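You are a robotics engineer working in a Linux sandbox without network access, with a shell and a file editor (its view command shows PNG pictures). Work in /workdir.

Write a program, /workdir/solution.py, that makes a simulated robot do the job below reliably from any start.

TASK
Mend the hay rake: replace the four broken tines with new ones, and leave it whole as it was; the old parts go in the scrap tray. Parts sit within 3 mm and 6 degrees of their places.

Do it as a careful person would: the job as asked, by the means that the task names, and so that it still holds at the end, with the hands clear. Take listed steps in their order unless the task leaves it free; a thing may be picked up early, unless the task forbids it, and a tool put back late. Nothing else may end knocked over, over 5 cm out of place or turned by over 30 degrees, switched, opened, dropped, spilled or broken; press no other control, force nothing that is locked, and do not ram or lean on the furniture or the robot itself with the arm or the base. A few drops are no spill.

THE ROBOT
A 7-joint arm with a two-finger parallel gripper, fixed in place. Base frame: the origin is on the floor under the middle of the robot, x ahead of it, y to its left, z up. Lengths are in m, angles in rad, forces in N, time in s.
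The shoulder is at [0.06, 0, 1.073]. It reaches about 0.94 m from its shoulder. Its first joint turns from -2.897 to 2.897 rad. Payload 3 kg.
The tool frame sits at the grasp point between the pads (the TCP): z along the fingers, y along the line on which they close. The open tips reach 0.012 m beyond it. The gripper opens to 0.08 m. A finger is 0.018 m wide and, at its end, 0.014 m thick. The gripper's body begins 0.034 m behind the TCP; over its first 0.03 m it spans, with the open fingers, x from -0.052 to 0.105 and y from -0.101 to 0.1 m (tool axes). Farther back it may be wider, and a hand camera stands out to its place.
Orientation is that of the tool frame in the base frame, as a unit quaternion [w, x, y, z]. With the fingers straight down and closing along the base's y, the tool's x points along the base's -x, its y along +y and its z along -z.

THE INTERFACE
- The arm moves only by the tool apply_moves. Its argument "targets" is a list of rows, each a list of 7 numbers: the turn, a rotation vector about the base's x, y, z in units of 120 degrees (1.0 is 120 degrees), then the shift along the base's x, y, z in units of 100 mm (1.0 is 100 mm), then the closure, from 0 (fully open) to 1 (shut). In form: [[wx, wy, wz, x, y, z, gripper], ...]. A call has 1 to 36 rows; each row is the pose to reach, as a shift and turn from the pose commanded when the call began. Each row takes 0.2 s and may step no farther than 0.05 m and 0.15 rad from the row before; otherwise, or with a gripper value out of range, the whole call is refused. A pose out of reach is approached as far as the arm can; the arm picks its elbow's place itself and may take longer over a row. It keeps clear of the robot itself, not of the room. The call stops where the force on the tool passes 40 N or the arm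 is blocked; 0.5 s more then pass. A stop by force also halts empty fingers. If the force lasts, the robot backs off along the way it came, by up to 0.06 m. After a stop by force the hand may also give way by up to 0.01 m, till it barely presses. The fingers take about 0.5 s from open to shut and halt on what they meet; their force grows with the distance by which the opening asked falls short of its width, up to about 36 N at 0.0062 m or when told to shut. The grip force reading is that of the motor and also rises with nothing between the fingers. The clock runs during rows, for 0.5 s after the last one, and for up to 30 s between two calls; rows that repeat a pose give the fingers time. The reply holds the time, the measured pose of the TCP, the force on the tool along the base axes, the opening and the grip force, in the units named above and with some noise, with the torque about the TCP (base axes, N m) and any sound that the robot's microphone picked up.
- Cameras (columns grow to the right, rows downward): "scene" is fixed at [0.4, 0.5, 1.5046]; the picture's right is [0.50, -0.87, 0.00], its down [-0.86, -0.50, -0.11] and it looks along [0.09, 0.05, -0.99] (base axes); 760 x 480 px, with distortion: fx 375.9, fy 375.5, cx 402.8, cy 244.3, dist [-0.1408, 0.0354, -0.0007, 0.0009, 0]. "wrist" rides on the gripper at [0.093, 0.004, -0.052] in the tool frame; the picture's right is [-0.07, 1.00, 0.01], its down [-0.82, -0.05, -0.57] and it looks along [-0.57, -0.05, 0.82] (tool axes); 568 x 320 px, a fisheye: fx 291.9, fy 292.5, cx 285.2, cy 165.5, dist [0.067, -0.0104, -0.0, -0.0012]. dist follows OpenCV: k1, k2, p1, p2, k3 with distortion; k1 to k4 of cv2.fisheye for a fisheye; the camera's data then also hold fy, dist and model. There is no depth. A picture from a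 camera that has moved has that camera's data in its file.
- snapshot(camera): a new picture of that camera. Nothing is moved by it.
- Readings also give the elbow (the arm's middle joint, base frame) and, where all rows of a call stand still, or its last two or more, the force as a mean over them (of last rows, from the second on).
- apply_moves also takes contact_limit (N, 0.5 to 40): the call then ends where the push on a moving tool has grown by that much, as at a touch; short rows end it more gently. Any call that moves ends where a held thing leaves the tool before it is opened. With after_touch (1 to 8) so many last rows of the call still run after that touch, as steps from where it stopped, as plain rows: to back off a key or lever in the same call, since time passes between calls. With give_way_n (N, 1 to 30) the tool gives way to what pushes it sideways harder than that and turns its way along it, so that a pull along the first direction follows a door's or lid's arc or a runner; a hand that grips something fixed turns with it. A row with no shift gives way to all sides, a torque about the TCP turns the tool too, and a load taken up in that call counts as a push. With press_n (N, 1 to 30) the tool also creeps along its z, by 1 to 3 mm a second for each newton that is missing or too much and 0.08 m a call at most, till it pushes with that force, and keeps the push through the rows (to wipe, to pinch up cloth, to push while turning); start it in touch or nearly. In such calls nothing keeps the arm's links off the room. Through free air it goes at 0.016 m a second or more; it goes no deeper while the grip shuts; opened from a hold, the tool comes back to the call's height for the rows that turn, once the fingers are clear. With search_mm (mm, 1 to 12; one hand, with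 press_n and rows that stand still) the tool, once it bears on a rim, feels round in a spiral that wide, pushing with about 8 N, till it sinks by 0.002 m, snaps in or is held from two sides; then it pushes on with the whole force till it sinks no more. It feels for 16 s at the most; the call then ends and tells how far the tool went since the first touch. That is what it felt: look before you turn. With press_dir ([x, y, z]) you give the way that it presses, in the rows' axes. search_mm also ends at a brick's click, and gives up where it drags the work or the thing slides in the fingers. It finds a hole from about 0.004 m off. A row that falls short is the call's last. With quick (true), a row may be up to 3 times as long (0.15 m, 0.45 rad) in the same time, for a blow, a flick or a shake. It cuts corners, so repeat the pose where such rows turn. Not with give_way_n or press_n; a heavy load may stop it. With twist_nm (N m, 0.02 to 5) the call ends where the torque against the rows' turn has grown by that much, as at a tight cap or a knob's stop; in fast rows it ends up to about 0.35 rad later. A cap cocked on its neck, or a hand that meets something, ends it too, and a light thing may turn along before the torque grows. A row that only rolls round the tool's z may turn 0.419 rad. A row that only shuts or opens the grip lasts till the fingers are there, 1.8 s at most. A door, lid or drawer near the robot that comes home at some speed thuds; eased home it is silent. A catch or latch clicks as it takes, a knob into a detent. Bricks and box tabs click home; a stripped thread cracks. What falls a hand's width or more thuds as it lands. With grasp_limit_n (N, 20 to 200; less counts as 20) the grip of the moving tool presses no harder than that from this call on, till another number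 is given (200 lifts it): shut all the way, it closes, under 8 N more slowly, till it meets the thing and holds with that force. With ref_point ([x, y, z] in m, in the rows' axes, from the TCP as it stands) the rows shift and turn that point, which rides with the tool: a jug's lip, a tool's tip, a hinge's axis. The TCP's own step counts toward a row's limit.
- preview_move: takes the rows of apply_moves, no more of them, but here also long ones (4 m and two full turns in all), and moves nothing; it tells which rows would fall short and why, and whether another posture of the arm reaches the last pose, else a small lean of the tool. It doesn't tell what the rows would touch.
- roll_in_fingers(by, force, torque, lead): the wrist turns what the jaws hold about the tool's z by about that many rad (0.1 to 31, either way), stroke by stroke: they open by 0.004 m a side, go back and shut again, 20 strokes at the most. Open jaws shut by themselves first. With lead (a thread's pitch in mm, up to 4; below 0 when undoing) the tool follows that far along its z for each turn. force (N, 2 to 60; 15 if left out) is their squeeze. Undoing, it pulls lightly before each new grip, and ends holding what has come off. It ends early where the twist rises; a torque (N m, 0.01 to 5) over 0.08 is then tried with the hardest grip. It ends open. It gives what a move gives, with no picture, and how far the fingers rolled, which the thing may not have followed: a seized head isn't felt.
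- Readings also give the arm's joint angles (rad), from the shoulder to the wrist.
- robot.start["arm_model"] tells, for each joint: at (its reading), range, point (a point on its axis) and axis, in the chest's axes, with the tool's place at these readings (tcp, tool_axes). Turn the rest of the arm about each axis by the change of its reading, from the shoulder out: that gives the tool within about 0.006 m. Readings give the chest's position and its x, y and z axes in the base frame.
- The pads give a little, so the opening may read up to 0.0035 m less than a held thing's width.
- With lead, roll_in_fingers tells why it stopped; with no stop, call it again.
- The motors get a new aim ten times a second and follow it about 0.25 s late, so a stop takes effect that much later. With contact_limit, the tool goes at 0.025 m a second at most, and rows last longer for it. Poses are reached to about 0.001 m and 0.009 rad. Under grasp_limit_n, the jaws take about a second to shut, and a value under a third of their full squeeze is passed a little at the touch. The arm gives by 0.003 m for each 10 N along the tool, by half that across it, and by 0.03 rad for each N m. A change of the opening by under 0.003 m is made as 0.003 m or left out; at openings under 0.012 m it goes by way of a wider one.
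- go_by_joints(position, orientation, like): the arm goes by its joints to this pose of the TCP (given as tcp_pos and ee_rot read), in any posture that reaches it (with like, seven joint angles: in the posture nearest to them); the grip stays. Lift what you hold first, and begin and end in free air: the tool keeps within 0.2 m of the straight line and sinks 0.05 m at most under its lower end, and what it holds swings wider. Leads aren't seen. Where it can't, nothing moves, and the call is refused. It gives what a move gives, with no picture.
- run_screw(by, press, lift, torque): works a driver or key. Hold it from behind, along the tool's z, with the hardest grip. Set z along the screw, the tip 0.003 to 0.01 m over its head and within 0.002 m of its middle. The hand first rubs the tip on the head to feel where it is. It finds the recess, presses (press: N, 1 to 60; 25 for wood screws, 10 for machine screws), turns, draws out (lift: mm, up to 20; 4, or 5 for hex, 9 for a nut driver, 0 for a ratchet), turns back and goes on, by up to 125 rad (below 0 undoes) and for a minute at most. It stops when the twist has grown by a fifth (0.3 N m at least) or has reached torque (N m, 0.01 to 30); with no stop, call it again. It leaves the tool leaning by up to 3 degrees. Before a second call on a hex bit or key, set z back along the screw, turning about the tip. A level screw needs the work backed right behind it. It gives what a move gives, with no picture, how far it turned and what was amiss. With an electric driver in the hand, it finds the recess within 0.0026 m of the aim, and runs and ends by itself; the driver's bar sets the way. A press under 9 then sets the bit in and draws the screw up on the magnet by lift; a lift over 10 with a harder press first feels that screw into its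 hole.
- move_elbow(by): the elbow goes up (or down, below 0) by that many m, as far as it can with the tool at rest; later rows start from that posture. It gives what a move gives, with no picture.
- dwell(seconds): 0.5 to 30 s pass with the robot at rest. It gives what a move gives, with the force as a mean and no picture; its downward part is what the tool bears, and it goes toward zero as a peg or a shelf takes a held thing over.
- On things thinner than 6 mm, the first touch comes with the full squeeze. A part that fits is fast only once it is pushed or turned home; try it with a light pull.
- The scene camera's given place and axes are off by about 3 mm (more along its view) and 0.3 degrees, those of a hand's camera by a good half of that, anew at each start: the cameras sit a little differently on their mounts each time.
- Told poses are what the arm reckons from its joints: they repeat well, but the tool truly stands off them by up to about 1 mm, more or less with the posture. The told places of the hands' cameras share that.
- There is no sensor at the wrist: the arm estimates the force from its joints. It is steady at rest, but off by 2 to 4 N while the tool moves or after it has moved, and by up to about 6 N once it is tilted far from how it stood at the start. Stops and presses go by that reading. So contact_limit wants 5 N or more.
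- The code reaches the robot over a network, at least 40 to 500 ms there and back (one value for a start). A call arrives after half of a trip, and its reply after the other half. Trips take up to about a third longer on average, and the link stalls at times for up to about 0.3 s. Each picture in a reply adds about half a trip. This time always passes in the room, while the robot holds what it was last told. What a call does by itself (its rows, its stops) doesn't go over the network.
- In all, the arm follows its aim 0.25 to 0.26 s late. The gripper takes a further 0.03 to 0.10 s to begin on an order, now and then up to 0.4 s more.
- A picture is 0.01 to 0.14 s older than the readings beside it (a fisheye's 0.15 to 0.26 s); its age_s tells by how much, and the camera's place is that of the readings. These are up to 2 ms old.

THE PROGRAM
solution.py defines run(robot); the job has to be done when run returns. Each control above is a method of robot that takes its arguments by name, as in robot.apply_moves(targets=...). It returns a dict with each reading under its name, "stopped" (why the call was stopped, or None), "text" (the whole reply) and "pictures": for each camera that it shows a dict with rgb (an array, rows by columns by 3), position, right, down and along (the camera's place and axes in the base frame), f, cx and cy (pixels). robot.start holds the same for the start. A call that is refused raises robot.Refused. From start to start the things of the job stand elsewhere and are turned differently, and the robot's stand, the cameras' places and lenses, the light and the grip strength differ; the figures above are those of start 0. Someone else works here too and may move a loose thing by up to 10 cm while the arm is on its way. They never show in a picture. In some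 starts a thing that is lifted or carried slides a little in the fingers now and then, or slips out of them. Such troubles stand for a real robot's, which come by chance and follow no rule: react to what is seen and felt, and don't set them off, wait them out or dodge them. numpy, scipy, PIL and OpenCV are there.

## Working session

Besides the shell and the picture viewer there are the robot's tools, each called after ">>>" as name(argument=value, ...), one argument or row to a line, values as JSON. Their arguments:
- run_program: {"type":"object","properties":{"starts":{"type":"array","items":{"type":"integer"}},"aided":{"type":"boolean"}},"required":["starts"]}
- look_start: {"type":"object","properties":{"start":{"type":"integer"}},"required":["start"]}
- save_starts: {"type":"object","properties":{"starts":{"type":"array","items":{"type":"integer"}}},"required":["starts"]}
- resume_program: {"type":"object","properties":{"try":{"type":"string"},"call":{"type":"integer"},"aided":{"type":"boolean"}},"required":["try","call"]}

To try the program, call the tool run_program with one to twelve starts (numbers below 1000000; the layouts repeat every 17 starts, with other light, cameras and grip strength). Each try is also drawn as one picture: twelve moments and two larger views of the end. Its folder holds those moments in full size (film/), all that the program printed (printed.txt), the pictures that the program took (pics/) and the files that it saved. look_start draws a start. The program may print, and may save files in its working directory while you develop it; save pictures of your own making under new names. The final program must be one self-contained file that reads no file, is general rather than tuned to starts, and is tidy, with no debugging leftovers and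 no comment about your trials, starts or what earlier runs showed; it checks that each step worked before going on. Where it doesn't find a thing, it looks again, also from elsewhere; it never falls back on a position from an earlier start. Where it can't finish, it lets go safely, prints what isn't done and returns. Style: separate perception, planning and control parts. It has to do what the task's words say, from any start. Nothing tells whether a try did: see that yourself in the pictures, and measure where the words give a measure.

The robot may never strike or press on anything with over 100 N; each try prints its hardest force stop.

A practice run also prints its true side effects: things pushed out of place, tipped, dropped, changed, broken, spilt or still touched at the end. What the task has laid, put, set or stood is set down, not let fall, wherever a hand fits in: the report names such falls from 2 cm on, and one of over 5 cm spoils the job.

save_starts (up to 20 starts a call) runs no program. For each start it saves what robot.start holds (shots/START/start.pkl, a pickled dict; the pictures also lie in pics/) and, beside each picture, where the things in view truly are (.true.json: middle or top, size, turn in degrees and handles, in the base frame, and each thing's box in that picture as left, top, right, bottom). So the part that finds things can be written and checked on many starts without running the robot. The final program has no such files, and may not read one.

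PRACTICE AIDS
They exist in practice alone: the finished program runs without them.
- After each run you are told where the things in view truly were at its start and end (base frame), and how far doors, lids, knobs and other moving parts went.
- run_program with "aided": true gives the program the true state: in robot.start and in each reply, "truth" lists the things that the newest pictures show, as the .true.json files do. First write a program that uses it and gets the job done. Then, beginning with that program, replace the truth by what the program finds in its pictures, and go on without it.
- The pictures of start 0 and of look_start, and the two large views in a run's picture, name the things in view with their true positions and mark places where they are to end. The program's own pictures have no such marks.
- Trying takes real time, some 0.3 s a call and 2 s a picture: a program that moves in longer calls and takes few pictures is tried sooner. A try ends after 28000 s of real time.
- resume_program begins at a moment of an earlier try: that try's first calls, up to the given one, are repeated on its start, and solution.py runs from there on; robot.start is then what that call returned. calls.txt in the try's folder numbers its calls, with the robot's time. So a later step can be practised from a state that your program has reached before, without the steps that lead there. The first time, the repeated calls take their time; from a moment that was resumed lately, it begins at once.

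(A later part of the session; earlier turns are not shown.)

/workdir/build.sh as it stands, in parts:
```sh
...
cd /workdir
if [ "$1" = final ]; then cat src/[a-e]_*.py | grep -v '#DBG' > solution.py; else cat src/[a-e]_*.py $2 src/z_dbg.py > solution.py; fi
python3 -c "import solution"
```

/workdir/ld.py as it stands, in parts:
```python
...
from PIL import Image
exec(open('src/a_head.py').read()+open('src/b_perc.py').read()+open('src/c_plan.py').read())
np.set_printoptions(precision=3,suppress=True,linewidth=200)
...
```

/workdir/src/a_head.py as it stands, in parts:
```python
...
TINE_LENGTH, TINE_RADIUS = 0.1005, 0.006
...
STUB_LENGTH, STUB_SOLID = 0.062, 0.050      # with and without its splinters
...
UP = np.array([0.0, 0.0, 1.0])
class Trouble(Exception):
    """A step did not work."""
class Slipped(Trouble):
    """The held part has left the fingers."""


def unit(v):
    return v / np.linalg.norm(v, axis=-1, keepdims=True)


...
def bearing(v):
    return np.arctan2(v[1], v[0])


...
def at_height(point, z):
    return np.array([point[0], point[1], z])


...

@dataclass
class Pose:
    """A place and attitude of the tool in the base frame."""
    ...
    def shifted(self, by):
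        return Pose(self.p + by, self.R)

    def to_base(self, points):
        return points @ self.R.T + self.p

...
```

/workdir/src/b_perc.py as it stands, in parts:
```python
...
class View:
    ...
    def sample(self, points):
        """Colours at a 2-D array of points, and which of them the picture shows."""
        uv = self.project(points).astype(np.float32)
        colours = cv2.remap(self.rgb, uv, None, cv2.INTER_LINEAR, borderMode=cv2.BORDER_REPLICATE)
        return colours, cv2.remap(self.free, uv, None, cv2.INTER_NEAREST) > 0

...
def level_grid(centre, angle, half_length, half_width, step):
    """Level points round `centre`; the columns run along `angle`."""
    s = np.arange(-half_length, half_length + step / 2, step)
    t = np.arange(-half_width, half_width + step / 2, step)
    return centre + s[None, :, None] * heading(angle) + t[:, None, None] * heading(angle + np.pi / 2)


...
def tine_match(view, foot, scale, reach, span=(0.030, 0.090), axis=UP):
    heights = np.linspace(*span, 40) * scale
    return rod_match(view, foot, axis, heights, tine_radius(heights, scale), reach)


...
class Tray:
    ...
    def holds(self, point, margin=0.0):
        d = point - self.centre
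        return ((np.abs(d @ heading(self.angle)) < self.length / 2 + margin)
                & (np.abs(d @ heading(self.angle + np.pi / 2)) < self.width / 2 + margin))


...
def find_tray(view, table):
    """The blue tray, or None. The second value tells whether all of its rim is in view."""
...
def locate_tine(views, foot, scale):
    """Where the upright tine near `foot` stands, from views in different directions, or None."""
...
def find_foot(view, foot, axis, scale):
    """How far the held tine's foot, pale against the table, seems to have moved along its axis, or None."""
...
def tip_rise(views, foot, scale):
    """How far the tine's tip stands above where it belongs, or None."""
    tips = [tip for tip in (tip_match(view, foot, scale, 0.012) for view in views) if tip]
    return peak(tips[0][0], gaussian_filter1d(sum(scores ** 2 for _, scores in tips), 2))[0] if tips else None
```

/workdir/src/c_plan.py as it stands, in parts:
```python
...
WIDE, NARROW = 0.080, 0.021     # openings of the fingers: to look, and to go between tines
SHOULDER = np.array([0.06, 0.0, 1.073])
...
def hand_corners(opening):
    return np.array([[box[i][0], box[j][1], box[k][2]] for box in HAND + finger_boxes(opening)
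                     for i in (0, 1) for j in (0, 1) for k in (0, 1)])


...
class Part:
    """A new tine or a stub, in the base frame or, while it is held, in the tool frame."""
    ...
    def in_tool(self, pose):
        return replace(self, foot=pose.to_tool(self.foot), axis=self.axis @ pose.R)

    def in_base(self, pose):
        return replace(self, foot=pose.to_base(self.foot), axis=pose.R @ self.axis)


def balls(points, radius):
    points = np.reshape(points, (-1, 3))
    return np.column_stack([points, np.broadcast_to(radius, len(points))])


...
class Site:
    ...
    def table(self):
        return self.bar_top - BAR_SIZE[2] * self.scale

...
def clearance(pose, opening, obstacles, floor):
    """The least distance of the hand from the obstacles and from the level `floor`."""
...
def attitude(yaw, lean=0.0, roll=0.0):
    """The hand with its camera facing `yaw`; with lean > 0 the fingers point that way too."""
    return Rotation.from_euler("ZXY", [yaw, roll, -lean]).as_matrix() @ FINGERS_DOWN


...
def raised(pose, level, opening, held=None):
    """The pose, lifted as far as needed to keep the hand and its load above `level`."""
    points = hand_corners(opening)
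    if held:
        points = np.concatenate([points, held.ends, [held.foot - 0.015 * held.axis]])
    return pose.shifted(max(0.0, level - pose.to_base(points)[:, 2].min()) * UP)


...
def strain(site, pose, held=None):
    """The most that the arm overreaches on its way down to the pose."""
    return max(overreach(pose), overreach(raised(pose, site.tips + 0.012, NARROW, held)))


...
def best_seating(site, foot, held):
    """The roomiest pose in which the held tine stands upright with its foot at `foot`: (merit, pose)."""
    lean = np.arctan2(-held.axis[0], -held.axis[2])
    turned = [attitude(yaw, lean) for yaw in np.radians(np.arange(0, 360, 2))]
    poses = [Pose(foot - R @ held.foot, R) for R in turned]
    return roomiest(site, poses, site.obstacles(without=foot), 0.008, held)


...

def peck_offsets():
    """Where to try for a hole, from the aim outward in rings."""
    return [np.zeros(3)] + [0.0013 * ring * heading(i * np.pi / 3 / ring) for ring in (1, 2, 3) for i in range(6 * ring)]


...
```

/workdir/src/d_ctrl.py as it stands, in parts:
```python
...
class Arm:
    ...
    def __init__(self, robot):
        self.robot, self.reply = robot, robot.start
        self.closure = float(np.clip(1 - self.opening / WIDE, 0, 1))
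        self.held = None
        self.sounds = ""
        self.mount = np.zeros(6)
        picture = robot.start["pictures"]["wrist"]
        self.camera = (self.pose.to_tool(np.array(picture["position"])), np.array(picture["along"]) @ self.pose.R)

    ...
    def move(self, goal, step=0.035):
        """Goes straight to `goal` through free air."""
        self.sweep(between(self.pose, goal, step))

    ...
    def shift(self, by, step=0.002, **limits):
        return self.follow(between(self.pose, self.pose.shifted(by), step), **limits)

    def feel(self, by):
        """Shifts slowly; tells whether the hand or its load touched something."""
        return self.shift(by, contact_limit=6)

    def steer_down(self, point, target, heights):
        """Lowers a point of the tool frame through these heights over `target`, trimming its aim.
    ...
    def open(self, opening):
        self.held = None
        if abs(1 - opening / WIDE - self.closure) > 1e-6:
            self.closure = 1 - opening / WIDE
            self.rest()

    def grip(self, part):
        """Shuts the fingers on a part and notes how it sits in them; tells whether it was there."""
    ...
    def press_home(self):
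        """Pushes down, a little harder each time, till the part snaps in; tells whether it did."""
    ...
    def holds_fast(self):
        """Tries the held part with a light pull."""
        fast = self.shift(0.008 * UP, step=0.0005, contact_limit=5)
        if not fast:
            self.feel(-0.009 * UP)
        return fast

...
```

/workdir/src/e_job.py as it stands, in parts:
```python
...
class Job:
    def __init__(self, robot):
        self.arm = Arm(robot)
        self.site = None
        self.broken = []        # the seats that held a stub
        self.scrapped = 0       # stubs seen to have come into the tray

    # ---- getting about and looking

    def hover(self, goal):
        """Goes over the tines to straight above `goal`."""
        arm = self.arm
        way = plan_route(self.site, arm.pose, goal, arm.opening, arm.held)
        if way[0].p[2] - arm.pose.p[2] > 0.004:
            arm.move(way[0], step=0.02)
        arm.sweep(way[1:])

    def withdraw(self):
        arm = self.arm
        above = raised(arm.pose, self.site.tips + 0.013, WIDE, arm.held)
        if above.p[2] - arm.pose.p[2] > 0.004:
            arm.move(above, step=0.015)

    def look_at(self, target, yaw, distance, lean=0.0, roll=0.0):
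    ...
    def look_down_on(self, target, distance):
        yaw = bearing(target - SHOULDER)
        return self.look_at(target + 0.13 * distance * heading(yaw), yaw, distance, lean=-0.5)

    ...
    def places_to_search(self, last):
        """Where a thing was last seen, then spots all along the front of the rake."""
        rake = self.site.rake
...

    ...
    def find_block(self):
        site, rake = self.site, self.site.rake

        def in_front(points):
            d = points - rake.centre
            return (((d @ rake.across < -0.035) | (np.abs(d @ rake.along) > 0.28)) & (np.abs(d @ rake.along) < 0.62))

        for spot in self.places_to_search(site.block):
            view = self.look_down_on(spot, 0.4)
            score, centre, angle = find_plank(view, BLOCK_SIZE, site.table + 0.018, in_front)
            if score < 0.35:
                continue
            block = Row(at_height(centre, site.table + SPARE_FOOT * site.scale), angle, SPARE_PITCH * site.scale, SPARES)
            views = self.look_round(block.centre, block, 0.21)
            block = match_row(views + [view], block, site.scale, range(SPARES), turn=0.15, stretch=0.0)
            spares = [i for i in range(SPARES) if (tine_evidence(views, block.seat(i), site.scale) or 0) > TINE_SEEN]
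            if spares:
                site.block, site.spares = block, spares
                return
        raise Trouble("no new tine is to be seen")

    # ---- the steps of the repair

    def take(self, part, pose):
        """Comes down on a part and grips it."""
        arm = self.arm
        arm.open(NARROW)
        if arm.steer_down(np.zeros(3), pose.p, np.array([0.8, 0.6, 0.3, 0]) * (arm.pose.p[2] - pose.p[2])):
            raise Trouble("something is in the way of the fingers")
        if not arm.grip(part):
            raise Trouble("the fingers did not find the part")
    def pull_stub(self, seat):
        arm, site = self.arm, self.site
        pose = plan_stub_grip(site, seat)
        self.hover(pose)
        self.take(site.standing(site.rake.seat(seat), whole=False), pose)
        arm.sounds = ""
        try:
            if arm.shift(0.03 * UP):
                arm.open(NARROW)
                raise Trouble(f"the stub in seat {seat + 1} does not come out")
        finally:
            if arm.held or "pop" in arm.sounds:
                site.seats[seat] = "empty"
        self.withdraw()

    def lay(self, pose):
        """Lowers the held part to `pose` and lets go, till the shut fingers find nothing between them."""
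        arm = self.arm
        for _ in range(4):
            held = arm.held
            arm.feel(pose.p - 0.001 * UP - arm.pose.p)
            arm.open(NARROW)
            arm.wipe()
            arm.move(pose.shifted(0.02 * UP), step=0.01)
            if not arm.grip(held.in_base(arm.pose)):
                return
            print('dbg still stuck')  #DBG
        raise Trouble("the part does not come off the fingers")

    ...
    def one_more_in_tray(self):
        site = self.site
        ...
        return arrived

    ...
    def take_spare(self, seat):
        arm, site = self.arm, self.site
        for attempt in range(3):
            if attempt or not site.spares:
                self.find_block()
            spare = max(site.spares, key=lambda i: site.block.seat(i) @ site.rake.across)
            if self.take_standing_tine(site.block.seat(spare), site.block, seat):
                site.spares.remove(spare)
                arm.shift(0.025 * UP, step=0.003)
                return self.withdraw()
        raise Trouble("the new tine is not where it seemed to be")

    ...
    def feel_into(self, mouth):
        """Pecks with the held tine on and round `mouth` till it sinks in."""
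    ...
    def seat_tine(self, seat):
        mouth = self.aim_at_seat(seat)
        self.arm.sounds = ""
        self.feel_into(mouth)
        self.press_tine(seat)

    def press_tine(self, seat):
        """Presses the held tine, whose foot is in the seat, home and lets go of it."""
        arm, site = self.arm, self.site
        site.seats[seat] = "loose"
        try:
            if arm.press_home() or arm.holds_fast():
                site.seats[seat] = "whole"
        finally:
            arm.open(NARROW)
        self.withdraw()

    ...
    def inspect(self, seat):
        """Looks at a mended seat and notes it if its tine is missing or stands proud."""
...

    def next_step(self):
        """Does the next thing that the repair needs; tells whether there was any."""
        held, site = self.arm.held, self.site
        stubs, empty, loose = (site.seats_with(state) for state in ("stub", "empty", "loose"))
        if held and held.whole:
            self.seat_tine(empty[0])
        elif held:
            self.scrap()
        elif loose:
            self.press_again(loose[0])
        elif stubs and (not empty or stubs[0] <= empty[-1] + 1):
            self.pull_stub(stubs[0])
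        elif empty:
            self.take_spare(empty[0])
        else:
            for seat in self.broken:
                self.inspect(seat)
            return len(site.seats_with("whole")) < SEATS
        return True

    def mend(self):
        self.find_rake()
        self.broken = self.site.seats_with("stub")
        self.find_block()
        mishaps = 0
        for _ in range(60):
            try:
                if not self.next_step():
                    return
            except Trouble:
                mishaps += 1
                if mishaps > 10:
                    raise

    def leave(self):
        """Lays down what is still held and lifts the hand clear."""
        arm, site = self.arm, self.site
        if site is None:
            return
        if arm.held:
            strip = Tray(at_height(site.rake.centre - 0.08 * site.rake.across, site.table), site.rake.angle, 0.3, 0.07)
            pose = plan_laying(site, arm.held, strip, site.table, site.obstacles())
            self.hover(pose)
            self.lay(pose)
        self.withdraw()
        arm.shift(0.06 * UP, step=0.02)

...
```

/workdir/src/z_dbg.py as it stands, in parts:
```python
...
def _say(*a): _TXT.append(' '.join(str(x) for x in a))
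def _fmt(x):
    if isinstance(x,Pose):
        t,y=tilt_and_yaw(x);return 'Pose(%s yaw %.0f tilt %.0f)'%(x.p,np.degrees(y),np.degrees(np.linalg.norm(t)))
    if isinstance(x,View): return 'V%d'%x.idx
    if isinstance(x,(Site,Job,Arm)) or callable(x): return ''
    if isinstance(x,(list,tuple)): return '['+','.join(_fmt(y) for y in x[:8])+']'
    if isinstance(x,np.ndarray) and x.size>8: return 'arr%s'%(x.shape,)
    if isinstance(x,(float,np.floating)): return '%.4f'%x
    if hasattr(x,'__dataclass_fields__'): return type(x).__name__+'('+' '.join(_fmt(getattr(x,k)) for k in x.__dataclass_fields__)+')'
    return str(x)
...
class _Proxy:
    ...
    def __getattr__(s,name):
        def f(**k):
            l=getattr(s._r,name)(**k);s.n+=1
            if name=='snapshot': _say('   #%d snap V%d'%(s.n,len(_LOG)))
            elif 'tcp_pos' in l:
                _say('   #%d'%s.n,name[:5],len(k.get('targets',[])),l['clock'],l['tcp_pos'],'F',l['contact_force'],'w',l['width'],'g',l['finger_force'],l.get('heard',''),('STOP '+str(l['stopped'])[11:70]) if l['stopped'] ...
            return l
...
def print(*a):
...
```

>>> run_program(
  starts=[112,113,115,200,201,202,203,204],
)

```text
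start 112: the program ran to its end; ended at 540 s after 323 calls; force stops 0; side effects: none; picture: runs/016_start112/film.png
truly, at the start (base frame, m): tine middle [0.512, 0.618, 0.812], turned -58.0 degrees; tine middle [0.62, 0.235, 0.798], turned 174.0 degrees; tine middle [0.555, 0.549, 0.812], turned -58.0 degrees; tine middle [0.577, 0.514, 0.812], turned -58.0 degrees; tine middle [0.652, 0.205, 0.798], turned 161.0 degrees; tine middle [0.684, 0.176, 0.798], turned 8.0 degrees; tine middle [0.641, 0.41, 0.812], turned -58.0 degrees; tine middle [0.662, 0.376, 0.812], turned -58.0 degrees; tine middle [0.684, 0.341, 0.812], turned -58.0 degrees; tine middle [0.716, 0.146, 0.798], turned 35.0 degrees; tine middle [0.727, 0.272, 0.812], turned -58.0 degrees; tine middle [0.748, 0.237, 0.812], turned -58.0 degrees; broken tine middle [0.534, 0.583, 0.792], turned -58.0 degrees; broken tine middle [0.598, 0.479, 0.792], turned -58.0 degrees; broken tine middle [0.62, 0.445, 0.792], turned -58.0 degrees; broken tine middle [0.705, 0.306, 0.792], turned -58.0 degrees
truly, at the end (base frame, m): tine middle [0.512, 0.618, 0.812], turned -58.0 degrees; tine middle [0.705, 0.306, 0.812], turned 143.0 degrees; tine middle [0.555, 0.549, 0.812], turned -58.0 degrees; tine middle [0.577, 0.514, 0.812], turned -58.0 degrees; tine middle [0.62, 0.445, 0.812], turned -140.0 degrees; tine middle [0.598, 0.479, 0.812], turned 66.0 degrees; tine middle [0.641, 0.41, 0.812], turned -58.0 degrees; tine middle [0.662, 0.376, 0.812], turned -58.0 degrees; tine middle [0.684, 0.341, 0.812], turned -58.0 degrees; tine middle [0.534, 0.583, 0.812], turned 93.0 degrees; tine middle [0.727, 0.272, 0.812], turned -58.0 degrees; tine middle [0.748, 0.237, 0.812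], turned -58.0 degrees; broken tine middle [0.444, 0.46, 0.749], turned 32.0 degrees; broken tine middle [0.419, 0.521, 0.749], turned 64.0 degrees; broken tine middle [0.46, 0.479, 0.749], turned 62.0 degrees; broken tine middle [0.401, 0.503, 0.749], turned 32.0 degrees
pecks 4 snaps 4 troubles []

start 113: the program ran to its end; ended at 532 s after 314 calls; force stops 0; side effects: none; picture: runs/016_start113/film.png
truly, at the start (base frame, m): tine middle [0.233, 0.738, 0.813], turned -42.0 degrees; tine middle [0.429, 0.444, 0.8], turned -43.0 degrees; tine middle [0.291, 0.686, 0.813], turned -42.0 degrees; tine middle [0.321, 0.66, 0.813], turned -42.0 degrees; tine middle [0.457, 0.413, 0.8], turned 139.0 degrees; tine middle [0.485, 0.381, 0.8], turned 130.0 degrees; tine middle [0.408, 0.583, 0.813], turned -42.0 degrees; tine middle [0.437, 0.557, 0.813], turned -42.0 degrees; tine middle [0.467, 0.531, 0.813], turned -42.0 degrees; tine middle [0.513, 0.35, 0.8], turned -72.0 degrees; tine middle [0.525, 0.479, 0.813], turned -42.0 degrees; tine middle [0.554, 0.453, 0.813], turned -42.0 degrees; broken tine middle [0.262, 0.712, 0.794], turned -42.0 degrees; broken tine middle [0.35, 0.634, 0.794], turned -42.0 degrees; broken tine middle [0.379, 0.609, 0.794], turned -42.0 degrees; broken tine middle [0.496, 0.505, 0.794], turned -42.0 degrees
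truly, at the end (base frame, m): tine middle [0.233, 0.738, 0.813], turned -42.0 degrees; tine middle [0.262, 0.712, 0.813], turned -28.0 degrees; tine middle [0.291, 0.686, 0.813], turned -42.0 degrees; tine middle [0.321, 0.66, 0.813], turned -42.0 degrees; tine middle [0.35, 0.634, 0.813], turned 150.0 degrees; tine middle [0.379, 0.609, 0.813], turned -147.0 degrees; tine middle [0.408, 0.583, 0.813], turned -42.0 degrees; tine middle [0.437, 0.557, 0.813], turned -42.0 degrees; tine middle [0.467, 0.531, 0.813], turned -42.0 degrees; tine middle [0.496, 0.505, 0.813], turned -21.0 degrees; tine middle [0.525, 0.479, 0.813], turned -42.0 degrees; tine middle [0.554, 0.453, 0.813], turned -42.0 degrees; broken tine middle [0.244, 0.538, 0.752], turned 69.0 degrees; broken tine middle [0.248, 0.573, 0.752], turned 70.0 degrees; broken tine middle [0.248, 0.502, 0.753], turned -95.0 degrees; broken tine middle [0.244, 0.552, 0.753], turned 69.0 degrees
pecks 4 snaps 4 troubles []

start 115: the program ran to its end; ended at 493 s after 319 calls; force stops 0; side effects: none; picture: runs/016_start115/film.png
truly, at the start (base frame, m): tine middle [0.131, 0.796, 0.814], turned -33.0 degrees; tine middle [0.458, 0.456, 0.8], turned -25.0 degrees; tine middle [0.198, 0.753, 0.814], turned -33.0 degrees; tine middle [0.232, 0.731, 0.814], turned -33.0 degrees; tine middle [0.499, 0.444, 0.8], turned -104.0 degrees; tine middle [0.541, 0.433, 0.8], turned -70.0 degrees; tine middle [0.333, 0.667, 0.814], turned -33.0 degrees; tine middle [0.367, 0.645, 0.814], turned -33.0 degrees; tine middle [0.401, 0.624, 0.814], turned -33.0 degrees; tine middle [0.582, 0.422, 0.8], turned -29.0 degrees; tine middle [0.468, 0.58, 0.814], turned -33.0 degrees; tine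 middle [0.502, 0.559, 0.814], turned -33.0 degrees; broken tine middle [0.165, 0.775, 0.794], turned -33.0 degrees; broken tine middle [0.266, 0.71, 0.794], turned -33.0 degrees; broken tine middle [0.3, 0.688, 0.794], turned -33.0 degrees; broken tine middle [0.434, 0.602, 0.794], turned -33.0 degrees
truly, at the end (base frame, m): tine middle [0.131, 0.796, 0.814], turned -33.0 degrees; tine middle [0.434, 0.602, 0.814], turned 22.0 degrees; tine middle [0.198, 0.753, 0.814], turned -33.0 degrees; tine middle [0.232, 0.731, 0.814], turned -33.0 degrees; tine middle [0.3, 0.688, 0.814], turned -44.0 degrees; tine middle [0.266, 0.71, 0.814], turned -15.0 degrees; tine middle [0.333, 0.667, 0.814], turned -33.0 degrees; tine middle [0.367, 0.645, 0.814], turned -33.0 degrees; tine middle [0.401, 0.624, 0.814], turned -33.0 degrees; tine middle [0.165, 0.775, 0.814], turned 41.0 degrees; tine middle [0.468, 0.58, 0.814], turned -33.0 degrees; tine middle [0.502, 0.559, 0.814], turned -33.0 degrees; broken tine middle [0.276, 0.529, 0.753], turned -24.0 degrees; broken tine middle [0.267, 0.553, 0.753], turned 127.0 degrees; broken tine middle [0.312, 0.487, 0.752], turned -23.0 degrees; broken tine middle [0.306, 0.499, 0.761], turned 27.0 degrees
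pecks 4 snaps 4 troubles []

start 200: the program ran to its end; ended at 559 s after 315 calls; force stops 0; side effects: none; picture: runs/016_start200/film.png
truly, at the start (base frame, m): tine middle [0.131, 0.796, 0.814], turned -33.0 degrees; tine middle [0.458, 0.456, 0.8], turned -25.0 degrees; tine middle [0.198, 0.753, 0.814], turned -33.0 degrees; tine middle [0.232, 0.731, 0.814], turned -33.0 degrees; tine middle [0.499, 0.444, 0.8], turned -104.0 degrees; tine middle [0.541, 0.433, 0.8], turned -70.0 degrees; tine middle [0.333, 0.667, 0.814], turned -33.0 degrees; tine middle [0.367, 0.645, 0.814], turned -33.0 degrees; tine middle [0.401, 0.624, 0.814], turned -33.0 degrees; tine middle [0.582, 0.422, 0.8], turned -29.0 degrees; tine middle [0.468, 0.581, 0.814], turned -33.0 degrees; tine middle [0.502, 0.559, 0.814], turned -33.0 degrees; broken tine middle [0.164, 0.775, 0.794], turned -33.0 degrees; broken tine middle [0.266, 0.71, 0.794], turned -33.0 degrees; broken tine middle [0.299, 0.688, 0.794], turned -33.0 degrees; broken tine middle [0.434, 0.602, 0.794], turned -33.0 degrees
truly, at the end (base frame, m): tine middle [0.131, 0.796, 0.814], turned -33.0 degrees; tine middle [0.434, 0.602, 0.814], turned 24.0 degrees; tine middle [0.198, 0.753, 0.814], turned -33.0 degrees; tine middle [0.232, 0.731, 0.814], turned -33.0 degrees; tine middle [0.299, 0.688, 0.814], turned -47.0 degrees; tine middle [0.266, 0.71, 0.814], turned -11.0 degrees; tine middle [0.333, 0.667, 0.814], turned -33.0 degrees; tine middle [0.367, 0.645, 0.814], turned -33.0 degrees; tine middle [0.401, 0.624, 0.814], turned -33.0 degrees; tine middle [0.164, 0.775, 0.814], turned 42.0 degrees; tine middle [0.468, 0.581, 0.814], turned -33.0 degrees; tine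 middle [0.502, 0.559, 0.814], turned -33.0 degrees; broken tine middle [0.29, 0.523, 0.753], turned 155.0 degrees; broken tine middle [0.267, 0.552, 0.752], turned 127.0 degrees; broken tine middle [0.311, 0.501, 0.753], turned -25.0 degrees; broken tine middle [0.276, 0.539, 0.753], turned 134.0 degrees
pecks 4 snaps 4 troubles []

start 201: the program ran to its end; ended at 482 s after 324 calls; force stops 0; side effects: none; picture: runs/016_start201/film.png
truly, at the start (base frame, m): tine middle [0.387, 0.647, 0.802], turned -51.0 degrees; tine middle [0.563, 0.275, 0.789], turned -44.0 degrees; tine middle [0.437, 0.585, 0.802], turned -51.0 degrees; tine middle [0.462, 0.554, 0.802], turned -51.0 degrees; tine middle [0.572, 0.233, 0.789], turned -8.0 degrees; tine middle [0.581, 0.192, 0.789], turned 114.0 degrees; tine middle [0.537, 0.462, 0.802], turned -51.0 degrees; tine middle [0.562, 0.431, 0.802], turned -51.0 degrees; tine middle [0.587, 0.4, 0.802], turned -51.0 degrees; tine middle [0.59, 0.15, 0.789], turned 164.0 degrees; tine middle [0.636, 0.339, 0.802], turned -51.0 degrees; tine middle [0.661, 0.308, 0.802], turned -51.0 degrees; broken tine middle [0.412, 0.616, 0.783], turned -51.0 degrees; broken tine middle [0.487, 0.523, 0.783], turned -51.0 degrees; broken tine middle [0.512, 0.493, 0.783], turned -51.0 degrees; broken tine middle [0.611, 0.37, 0.783], turned -51.0 degrees
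truly, at the end (base frame, m): tine middle [0.387, 0.647, 0.802], turned -51.0 degrees; tine middle [0.412, 0.616, 0.802], turned -17.0 degrees; tine middle [0.437, 0.585, 0.802], turned -51.0 degrees; tine middle [0.462, 0.554, 0.802], turned -51.0 degrees; tine middle [0.487, 0.523, 0.802], turned 36.0 degrees; tine middle [0.512, 0.493, 0.802], turned 145.0 degrees; tine middle [0.537, 0.462, 0.802], turned -51.0 degrees; tine middle [0.562, 0.431, 0.802], turned -51.0 degrees; tine middle [0.587, 0.4, 0.802], turned -51.0 degrees; tine middle [0.611, 0.37, 0.802], turned 144.0 degrees; tine middle [0.636, 0.339, 0.802], turned -51.0 degrees; tine middle [0.661, 0.308, 0.802], turned -51.0 degrees; broken tine middle [0.457, 0.363, 0.741], turned 49.0 degrees; broken tine middle [0.445, 0.332, 0.741], turned 47.0 degrees; broken tine middle [0.47, 0.397, 0.741], turned 49.0 degrees; broken tine middle [0.46, 0.376, 0.741], turned 49.0 degrees
pecks 4 snaps 4 troubles []

start 202: the program ran to its end; ended at 499 s after 333 calls; force stops 0; side effects: none; picture: runs/016_start202/film.png
truly, at the start (base frame, m): tine middle [0.466, 0.644, 0.807], turned -59.0 degrees; tine middle [0.491, 0.238, 0.794], turned 3.0 degrees; tine middle [0.506, 0.577, 0.807], turned -59.0 degrees; tine middle [0.526, 0.544, 0.807], turned -59.0 degrees; tine middle [0.516, 0.205, 0.794], turned 81.0 degrees; tine middle [0.541, 0.171, 0.794], turned 32.0 degrees; tine middle [0.587, 0.443, 0.807], turned -59.0 degrees; tine middle [0.607, 0.409, 0.807], turned -59.0 degrees; tine middle [0.627, 0.376, 0.807], turned -59.0 degrees; tine middle [0.566, 0.137, 0.794], turned 169.0 degrees; tine middle [0.668, 0.308, 0.807], turned -59.0 degrees; tine middle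 [0.688, 0.275, 0.807], turned -59.0 degrees; broken tine middle [0.486, 0.611, 0.788], turned -59.0 degrees; broken tine middle [0.546, 0.51, 0.788], turned -59.0 degrees; broken tine middle [0.567, 0.476, 0.788], turned -59.0 degrees; broken tine middle [0.647, 0.342, 0.788], turned -59.0 degrees
truly, at the end (base frame, m): tine middle [0.466, 0.644, 0.807], turned -59.0 degrees; tine middle [0.647, 0.342, 0.807], turned -41.0 degrees; tine middle [0.506, 0.577, 0.807], turned -59.0 degrees; tine middle [0.526, 0.544, 0.807], turned -59.0 degrees; tine middle [0.567, 0.476, 0.807], turned 155.0 degrees; tine middle [0.546, 0.51, 0.807], turned 99.0 degrees; tine middle [0.587, 0.443, 0.807], turned -59.0 degrees; tine middle [0.607, 0.409, 0.807], turned -59.0 degrees; tine middle [0.627, 0.376, 0.807], turned -59.0 degrees; tine middle [0.486, 0.611, 0.807], turned -121.0 degrees; tine middle [0.668, 0.308, 0.807], turned -59.0 degrees; tine middle [0.688, 0.275, 0.807], turned -59.0 degrees; broken tine middle [0.367, 0.529, 0.747], turned -136.0 degrees; broken tine middle [0.326, 0.551, 0.747], turned -9.0 degrees; broken tine middle [0.364, 0.515, 0.747], turned 44.0 degrees; broken tine middle [0.401, 0.531, 0.747], turned 68.0 degrees
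pecks 4 snaps 4 troubles []

start 203: the program ran to its end; ended at 477 s after 319 calls; force stops 0; side effects: none; picture: runs/016_start203/film.png
truly, at the start (base frame, m): tine middle [0.385, 0.604, 0.812], turned -59.0 degrees; tine middle [0.359, 0.229, 0.798], turned 39.0 degrees; tine middle [0.426, 0.537, 0.812], turned -59.0 degrees; tine middle [0.446, 0.503, 0.812], turned -59.0 degrees; tine middle [0.378, 0.192, 0.798], turned -179.0 degrees; tine middle [0.397, 0.154, 0.798], turned -177.0 degrees; tine middle [0.506, 0.403, 0.812], turned -59.0 degrees; tine middle [0.527, 0.369, 0.812], turned -59.0 degrees; tine middle [0.547, 0.336, 0.812], turned -59.0 degrees; tine middle [0.416, 0.117, 0.798], turned 177.0 degrees; tine middle [0.587, 0.269, 0.812], turned -59.0 degrees; tine middle [0.608, 0.235, 0.812], turned -59.0 degrees; broken tine middle [0.405, 0.57, 0.792], turned -59.0 degrees; broken tine middle [0.466, 0.47, 0.792], turned -59.0 degrees; broken tine middle [0.486, 0.436, 0.792], turned -59.0 degrees; broken tine middle [0.567, 0.302, 0.792], turned -59.0 degrees
truly, at the end (base frame, m): tine middle [0.385, 0.604, 0.812], turned -59.0 degrees; tine middle [0.405, 0.57, 0.812], turned 50.0 degrees; tine middle [0.426, 0.537, 0.812], turned -59.0 degrees; tine middle [0.446, 0.503, 0.812], turned -59.0 degrees; tine middle [0.466, 0.47, 0.812], turned -170.0 degrees; tine middle [0.486, 0.436, 0.812], turned -98.0 degrees; tine middle [0.506, 0.403, 0.812], turned -59.0 degrees; tine middle [0.527, 0.369, 0.812], turned -59.0 degrees; tine middle [0.547, 0.336, 0.812], turned -59.0 degrees; tine middle [0.567, 0.302, 0.812], turned 148.0 degrees; tine middle [0.587, 0.269, 0.812], turned -59.0 degrees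; tine middle [0.608, 0.235, 0.812], turned -59.0 degrees; broken tine middle [0.293, 0.431, 0.751], turned -171.0 degrees; broken tine middle [0.288, 0.482, 0.751], turned 109.0 degrees; broken tine middle [0.344, 0.413, 0.751], turned -27.0 degrees; broken tine middle [0.31, 0.426, 0.751], turned -175.0 degrees
pecks 4 snaps 4 troubles []

start 204: the program ran to its end; ended at 528 s after 326 calls; force stops 0; side effects: none; picture: runs/016_start204/film.png
truly, at the start (base frame, m): tine middle [0.437, 0.743, 0.807], turned -54.0 degrees; tine middle [0.531, 0.344, 0.794], turned 27.0 degrees; tine middle [0.484, 0.679, 0.807], turned -54.0 degrees; tine middle [0.507, 0.647, 0.807], turned -54.0 degrees; tine middle [0.568, 0.324, 0.794], turned 33.0 degrees; tine middle [0.605, 0.303, 0.794], turned 0.0 degrees; tine middle [0.578, 0.55, 0.807], turned -54.0 degrees; tine middle [0.602, 0.518, 0.807], turned -54.0 degrees; tine middle [0.625, 0.486, 0.807], turned -54.0 degrees; tine middle [0.642, 0.282, 0.794], turned -30.0 degrees; tine middle [0.673, 0.422, 0.807], turned -54.0 degrees; tine middle [0.696, 0.39, 0.807], turned -54.0 degrees; broken tine middle [0.46, 0.711, 0.788], turned -54.0 degrees; broken tine middle [0.531, 0.615, 0.788], turned -54.0 degrees; broken tine middle [0.555, 0.582, 0.788], turned -54.0 degrees; broken tine middle [0.649, 0.454, 0.788], turned -54.0 degrees
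truly, at the end (base frame, m): tine middle [0.437, 0.743, 0.807], turned -54.0 degrees; tine middle [0.649, 0.454, 0.807], turned 69.0 degrees; tine middle [0.484, 0.679, 0.807], turned -54.0 degrees; tine middle [0.507, 0.647, 0.807], turned -54.0 degrees; tine middle [0.555, 0.582, 0.807], turned 83.0 degrees; tine middle [0.531, 0.615, 0.807], turned 53.0 degrees; tine middle [0.578, 0.55, 0.807], turned -54.0 degrees; tine middle [0.602, 0.518, 0.807], turned -54.0 degrees; tine middle [0.625, 0.486, 0.807], turned -54.0 degrees; tine middle [0.46, 0.711, 0.807], turned 30.0 degrees; tine middle [0.673, 0.422, 0.807], turned -54.0 degrees; tine middle [0.696, 0.39, 0.807], turned -54.0 degrees; broken tine middle [0.451, 0.502, 0.746], turned -36.0 degrees; broken tine middle [0.425, 0.501, 0.746], turned -37.0 degrees; broken tine middle [0.49, 0.45, 0.746], turned -65.0 degrees; broken tine middle [0.516, 0.516, 0.746], turned 65.0 degrees
pecks 4 snaps 4 troubles []
```

```bash
cd /workdir && cp -r src src_v2 && cat > sm.py <<'E'
import sys,re,glob,numpy as np
for d in sorted(sum([glob.glob('runs/'+a+'*') for a in sys.argv[1:]],[])):
    S=open(d+'/trace.txt').read();T=S.split('\n')
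    def rg(pat,k=1,fmt='%.1f'):
        v=re.findall(pat,S);n=sum(x=='None' for x in v);v=[float(x)*k for x in v if x!='None']
        return ((fmt+'..'+fmt)%(min(v),max(v)) if v else '')+('+%dNone'%n if n else '')
    c=np.array([[float(a),float(b)] for a,b in re.findall(r'= find_tray.*Tray\(\[ *(\S+) +(\S+) .*True',S)])
    print(d[14:],'foot',rg(r'= find_foot.*-> (\S+)',1000),'hole',len(re.findall('hole-lat',S)),'tip',rg(r'= tip_rise.*-> (\S+)',1000),'look',rg(r'last look (\S+)',1,'%.2f'),
      'depth',rg(r'peck.*depth (\S+)'),'inplace',''.join(x[0] for x in re.findall(r'= tray_in.*-> (\S+)',S)),'wipes',S.count('dbg strip'),'stuck',S.count('still stuck'),
      'traymv %.0f'%(np.linalg.norm(c-c[0],axis=1).max()*1000),'locNone',len(re.findall(r'= locate_tine.*-> None',S)),'g',rg(r' g ([\d.]+)')[5:])
E
python3 sm.py 016
```

```text
112 foot 0.8..1.2 hole 4 tip -3.8..0.1 look 0.61..0.70 depth 15.0..15.2 inplace TTTT wipes 2 stuck 0 traymv 3 locNone 0 g 41.9
113 foot 0.3..1.9 hole 4 tip -0.7..0.4 look 0.65..0.70 depth 13.4..14.6 inplace TTTT wipes 0 stuck 0 traymv 3 locNone 0 g 42.9
115 foot -0.0..1.1 hole 4 tip -0.3..0.1 look 0.68..0.73 depth 13.2..15.0 inplace TTTT wipes 0 stuck 0 traymv 1 locNone 0 g 28.7
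200 foot 0.5..1.2 hole 4 tip -0.5..0.2 look 0.67..0.74 depth 13.4..15.2 inplace TTTT wipes 0 stuck 0 traymv 1 locNone 0 g 37.7
201 foot -0.4..2.0 hole 4 tip -0.4..-0.1 look 0.64..0.68 depth 14.6..16.3 inplace TTTT wipes 0 stuck 0 traymv 1 locNone 0 g 32.7
202 foot 0.0..0.9 hole 4 tip -0.6..0.0 look 0.63..0.66 depth 14.2..14.7 inplace TTTT wipes 4 stuck 0 traymv 9 locNone 0 g 31.9
203 foot -0.4..1.7 hole 4 tip -0.0..0.6 look 0.68..0.73 depth 13.3..14.9 inplace TTTT wipes 0 stuck 0 traymv 2 locNone 0 g 40.6
204 foot -0.6..-0.1 hole 4 tip -0.7..-0.1 look 0.68..0.70 depth 14.8..15.0 inplace TTTT wipes 0 stuck 0 traymv 2 locNone 0 g 29.8
```

```bash
cd /workdir && python3 - <<'E'
def sub(s,a,b,new):
    i=s.index(a);j=s.index(b,i) if b else len(s);return s[:i]+new+s[j:]
# Part moves to the head
p='src/c_plan.py';s=open(p).read()
i=s.index("@dataclass\nclass Part");j=s.index("def balls");part=s[i:j];s=s[:i]+s[j:]
s=s.replace("def peck_offsets",'''def plan_pick_up(site, part, seat):
    """A grip on a lying part; for a tine, one that leans enough to stand it in `seat` afterwards."""
    obstacles = site.obstacles()
    point = part.foot + 0.66 * part.length * part.axis
    floor = part.ends[:, 2].min() - TINE_RADIUS * site.scale
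    best = (-0.003, None)
    for yaw in bearing(part.axis) + np.array([0, np.pi]):
        for lean in np.radians(np.arange(-60, 26, 5)):
            R = attitude(yaw, lean)
            pose = raised(Pose(point - 0.004 * R[:, 2], R), floor + 0.001, NARROW)
            merit = min(clearance(pose, NARROW, obstacles, -np.inf), 0.004) - strain(site, pose) - 0.001 * abs(lean)
            if part.whole and merit > best[0]:
                merit = min(merit, best_seating(site, site.rake.seat(seat), part.in_tool(pose))[0])
            if merit > best[0]:
                best = (merit, pose)
    if best[1] is None:
        raise Trouble("the hand cannot get at the fallen part")
    return best[1]


def peck_offsets''')
open(p,'w').write(s)
p='src/a_head.py';s=open(p).read()
s=s.replace("@dataclass\nclass Row",part+"@dataclass\nclass Row")
s=s.replace('''    """The held part has left the fingers."""
''','''    """The held part has left the fingers."""

    def __init__(self, part):
        super().__init__("a part slipped out of the fingers")
        self.part = part
''')
open(p,'w').write(s)
p='src/d_ctrl.py';s=open(p).read()
s=s.replace("""                self.held = None
                raise Slipped("the part slipped out of the fingers")""","""                part, self.held = self.held.in_base(self.pose), None
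                raise Slipped(part)""")
open(p,'w').write(s)

p='src/b_perc.py';s=open(p).read()
s+='''

def find_rods(view, level, known, whole):
    """Stray rods of a tine's or a stub's colour, each by its two ends as they show on the level.

    `known` are balls (x, y, z, radius) that fill the things whose places are known.
    """
    step, half = 0.001, 0.35
    grid = level_grid(at_height(view.place, level), 0.0, half, half, step)
    rgb, seen = view.sample(grid)
    ground = cv2.medianBlur(np.clip(rgb, 0, 255).astype(np.uint8), 71) + 8.0
    if whole:
        odd = (rgb[..., :2] + 8 > (1.15, 1.45) * ground[..., :2]).all(-1) & (rgb[..., 0] > 1.15 * rgb[..., 2])
    else:
        redness = np.log((rgb[..., 0] + 8) / (rgb[..., 2] + 8))
        odd = (redness > -0.1) & (redness < 0.55 * np.log(ground[..., 0] / ground[..., 2]))
    odd = (odd & seen).astype(np.uint8)
    for *centre, z, radius in known[known[:, 2] < view.place[2] - 0.02]:
        gain = (view.place[2] - level) / (view.place[2] - z) / step
        column, row = (centre - view.place[:2]) * gain + half / step
        cv2.circle(odd, (round(column), round(row)), round((radius + 0.002) * gain), 0, -1)
    odd = cv2.morphologyEx(cv2.morphologyEx(odd, cv2.MORPH_CLOSE, np.ones((3, 3))), cv2.MORPH_OPEN, np.ones((3, 3)))
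    _, labels, stats, _ = cv2.connectedComponentsWithStats(odd)
    length = TINE_LENGTH if whole else STUB_LENGTH
    rods = []
    for label in np.flatnonzero((stats[:, cv2.CC_STAT_AREA] > 200) & (stats[:, cv2.CC_STAT_AREA] < 2500)):
        points = grid[labels == label]
        middle = points.mean(0)
        axes = np.linalg.svd(points - middle, full_matrices=False)[2]
        along, across = axes[:2] @ (points - middle).T
        if 0.45 * length < np.ptp(along) < 1.3 * length and 0.0075 < across.std() * np.sqrt(12) < 0.018:
            rods.append(middle + np.outer([along.min(), along.max()], axes[0]))
    return rods


def locate_lying(views, rods, whole, scale, table):
    """The part that shows as these rods in views from both of its sides, or None."""
    length, radius = (TINE_LENGTH if whole else STUB_LENGTH) * scale, TINE_RADIUS * scale
    planes = [(view.place, unit(np.cross(*(rod - view.place)))) for view, rod in zip(views, rods)]
    axis = np.cross(planes[0][1], planes[1][1])
    if np.linalg.norm(axis) < 0.25:
        return None
    axis = unit(axis) * np.copysign(1, axis[2])
    ends = np.array([view.place + (end - view.place) * ((place - view.place) @ normal) / ((end - view.place) @ normal)
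                     for view, rod, (place, normal) in zip(views, rods, planes[::-1]) for end in rod])
    low, high = ends[np.argmin(ends @ axis)], ends[np.argmax(ends @ axis)]
    print('dbg lying', low, high, np.linalg.norm(high - low))  #DBG
    if not (-0.008 < low[2] - table < 0.02 and high[2] - table < 0.07 and np.linalg.norm(high - low) < 1.2 * length):
        return None
    if axis[2] < 0.15:
        middle, axis = (low + high) / 2, unit(at_height(axis, 0))
        low = at_height(middle, max(middle[2], table + radius)) - length / 2 * axis

    def fit(part):
        matches = [tine_match(view, part.foot, scale, 0.002, span, part.axis)
                   for view in views for span in ((0.002, 0.024), (0.078, 0.098))]
        return sum(match[2].max() for match in matches if match)

    print('dbg fits', fit(Part(whole, low, axis, length)), fit(Part(whole, low + length * axis, -axis, length)))  #DBG
    return max(Part(whole, low, axis, length), Part(whole, low + length * axis, -axis, length), key=fit)
'''
open(p,'w').write(s)

p='src/e_job.py';s=open(p).read()
s=s.replace("""into the tray

""","""into the tray
        self.slips = []         # where parts left the fingers

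""",1)
s=sub(s,"""        arm.sounds = ""
        try:
            if arm.shift(0.03""","    def lay(",'''        site.seats[seat] = "empty"
        if arm.shift(0.03 * UP):
            site.seats[seat] = "stub"
            arm.open(NARROW)
            raise Trouble(f"the stub in seat {seat + 1} does not come out")
        self.withdraw()

''')
s=s.replace("""    # ---- the steps of the repair
""",'''    def find_fallen(self, whole):
        """Searches the table for a tine or a stub that has fallen."""
        site = self.site
        level, known = site.table + TINE_RADIUS, site.obstacles()
        spots = [at_height(slip, site.table) for slip in self.slips[::-1]] + self.places_to_search(None)
        for spot in spots + [at_height(site.rake.seat(i), site.table) for i in (0, 5.5, 11)]:
            for rod in find_rods(self.look_down_on(spot, 0.36), level, known, whole):
                middle, lengthwise = rod.mean(0), rod[1] - rod[0]
                yaw = bearing(lengthwise * np.sign(lengthwise @ (middle - SHOULDER)))
                try:
                    views = [self.look_at(middle, yaw, 0.24, lean=-0.45, roll=roll) for roll in (-0.3, 0.3)]
                except Trouble:
                    continue
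                rods = [min(find_rods(view, level, known, whole), default=None,
                            key=lambda ends: np.linalg.norm(ends.mean(0) - middle)) for view in views]
                if all(ends is not None for ends in rods):
                    part = locate_lying(views, rods, whole, site.scale, site.table)
                    if part and (whole or not site.tray.holds(middle)):
                        return part
        raise Trouble("the fallen part is nowhere to be seen")

    # ---- the steps of the repair
''')
s=s.replace("""        self.feel_into(mouth)
        self.press_tine(seat)
""","""        self.feel_into(mouth)
        self.press_tine(seat)
""")
s=s.replace("""            if arm.press_home() or arm.holds_fast():
""","""            firm_grip = abs(arm.held.axis[0]) < 0.45
            if "snap" in arm.sounds or (firm_grip and (arm.press_home() or arm.holds_fast())):
""")
s=s.replace("""    def next_step(self):""",'''    def pick_up(self, whole, seat=None):
        """Picks a fallen part off the table."""
        arm, site = self.arm, self.site
        part = self.find_fallen(whole)
        pose = plan_pick_up(site, part, seat)
        self.hover(pose)
        arm.open(NARROW)
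        arm.move(pose.shifted(0.045 * UP), step=0.015)
        if arm.steer_down(np.zeros(3), pose.p, [0.03, 0.02, 0.006]):
            raise Trouble("something is in the way of the fingers")
        if arm.feel((-0.012 if part.axis[2] == 0 else -0.006) * UP) and part.axis[2] == 0:
            floor = arm.pose.to_base(hand_corners(NARROW))[:, 2].min()
            print('dbg floor', floor, part.foot[2], site.table)  #DBG
            part = replace(part, foot=at_height(part.foot, floor + TINE_RADIUS * site.scale))
            arm.shift(0.001 * UP)
        if not arm.grip(part):
            raise Trouble("the fingers did not find the part")
        self.withdraw()

    def take_stock(self, part):
        """After a slip: the part may have dropped into a seat, into the block or into the tray."""
        site = self.site
        self.slips.append(part.foot)
        self.arm.open(NARROW)
        seat = min(self.broken, key=lambda i: np.linalg.norm((site.rake.seat(i) - part.foot)[:2]))
        foot = site.rake.seat(seat)
        if site.seats[seat] == "empty" and np.linalg.norm((foot - part.foot)[:2]) < 0.015:
            site.seats[seat] = "loose" if part.whole else "stub"
            self.inspect(seat)
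        if part.whole:
            site.spares = []
        else:
            self.one_more_in_tray()

    def next_step(self):''')
s=s.replace("""            self.take_spare(empty[0])
        else:""","""            self.take_spare(empty[0])
        elif self.scrapped < len(self.broken):
            self.pick_up(whole=False)
        else:""")
s=sub(s,"        mishaps = 0","    def leave",'''        mishaps, slipped = 0, None
        for _ in range(80):
            try:
                if slipped:
                    part, slipped = slipped, None
                    self.take_stock(part)
                elif not self.next_step():
                    return
            except Slipped as slip:
                slipped = slip.part
            except Trouble:
                mishaps += 1
                if mishaps > 6:
                    raise

''')
s=s.replace("""            if spares:
                site.block, site.spares = block, spares
                return
        raise Trouble("no new tine is to be seen")""","""            if spares:
                site.block, site.spares = block, spares
                return
        site.spares = []""")
s=s.replace("""                self.find_block()
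            spare =""","""                self.find_block()
            if not site.spares:
                return self.pick_up(whole=True, seat=seat)
            spare =""")
s=s.replace("""            site.spares = []
        else:
            self.one_more""","""            self.find_block()
        else:
            self.one_more""")
open(p,'w').write(s)
p='src/z_dbg.py';s=open(p).read()
s=s.replace("""            l=getattr(s._r,name)(**k);s.n+=1
""","""            l=_fault(s,name,k) if '_fault' in globals() else None
            if l is None: l=getattr(s._r,name)(**k);s.n+=1
""")
s=s.replace("if isinstance(x,np.ndarray) and x.size>8","if isinstance(x,np.ndarray) and x.shape==(2,3): return str(x[:,:2].ravel())\n    if isinstance(x,np.ndarray) and x.size>8")
open(p,'w').write(s)
E
cat > f_drop.py <<'E'

_F={}
def _fault(s,name,k):
    """practice only: lets one stub and one tine go in mid-carry"""
    if not _F:
        rng=np.random.default_rng(int(abs(s.start['tcp_pos'][0])*1e4+abs(s.start['tcp_pos'][1])*1e7));_F.update(rng=rng,carry=0,was=False,which={int(rng.choice([1,3,4])),int(rng.choice([2,5,6]))},w=1)
    if name!='apply_moves': return None
    T=k['targets'];shut=T[0][6]==1
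    long=shut and np.hypot(*T[-1][3:5])>0.8
    if not shut: _F['was']=False
    if long and not _F['was']:
        _F['was']=True;_F['carry']+=1
        if _F['carry'] in _F['which']:
            n=int(_F['rng'].integers(1,len(T)))
            s._r.apply_moves(targets=T[:n]+[t[:6]+[0.7] for t in T[n:n+1]])
            l=dict(s._r.apply_moves(targets=[[0]*6+[1]]));s.n+=2;l['stopped']='stopped in forced drop';_say('DROP',_F['carry'])
            return l
E
./build.sh x f_drop.py
```

```text
(no output)
```

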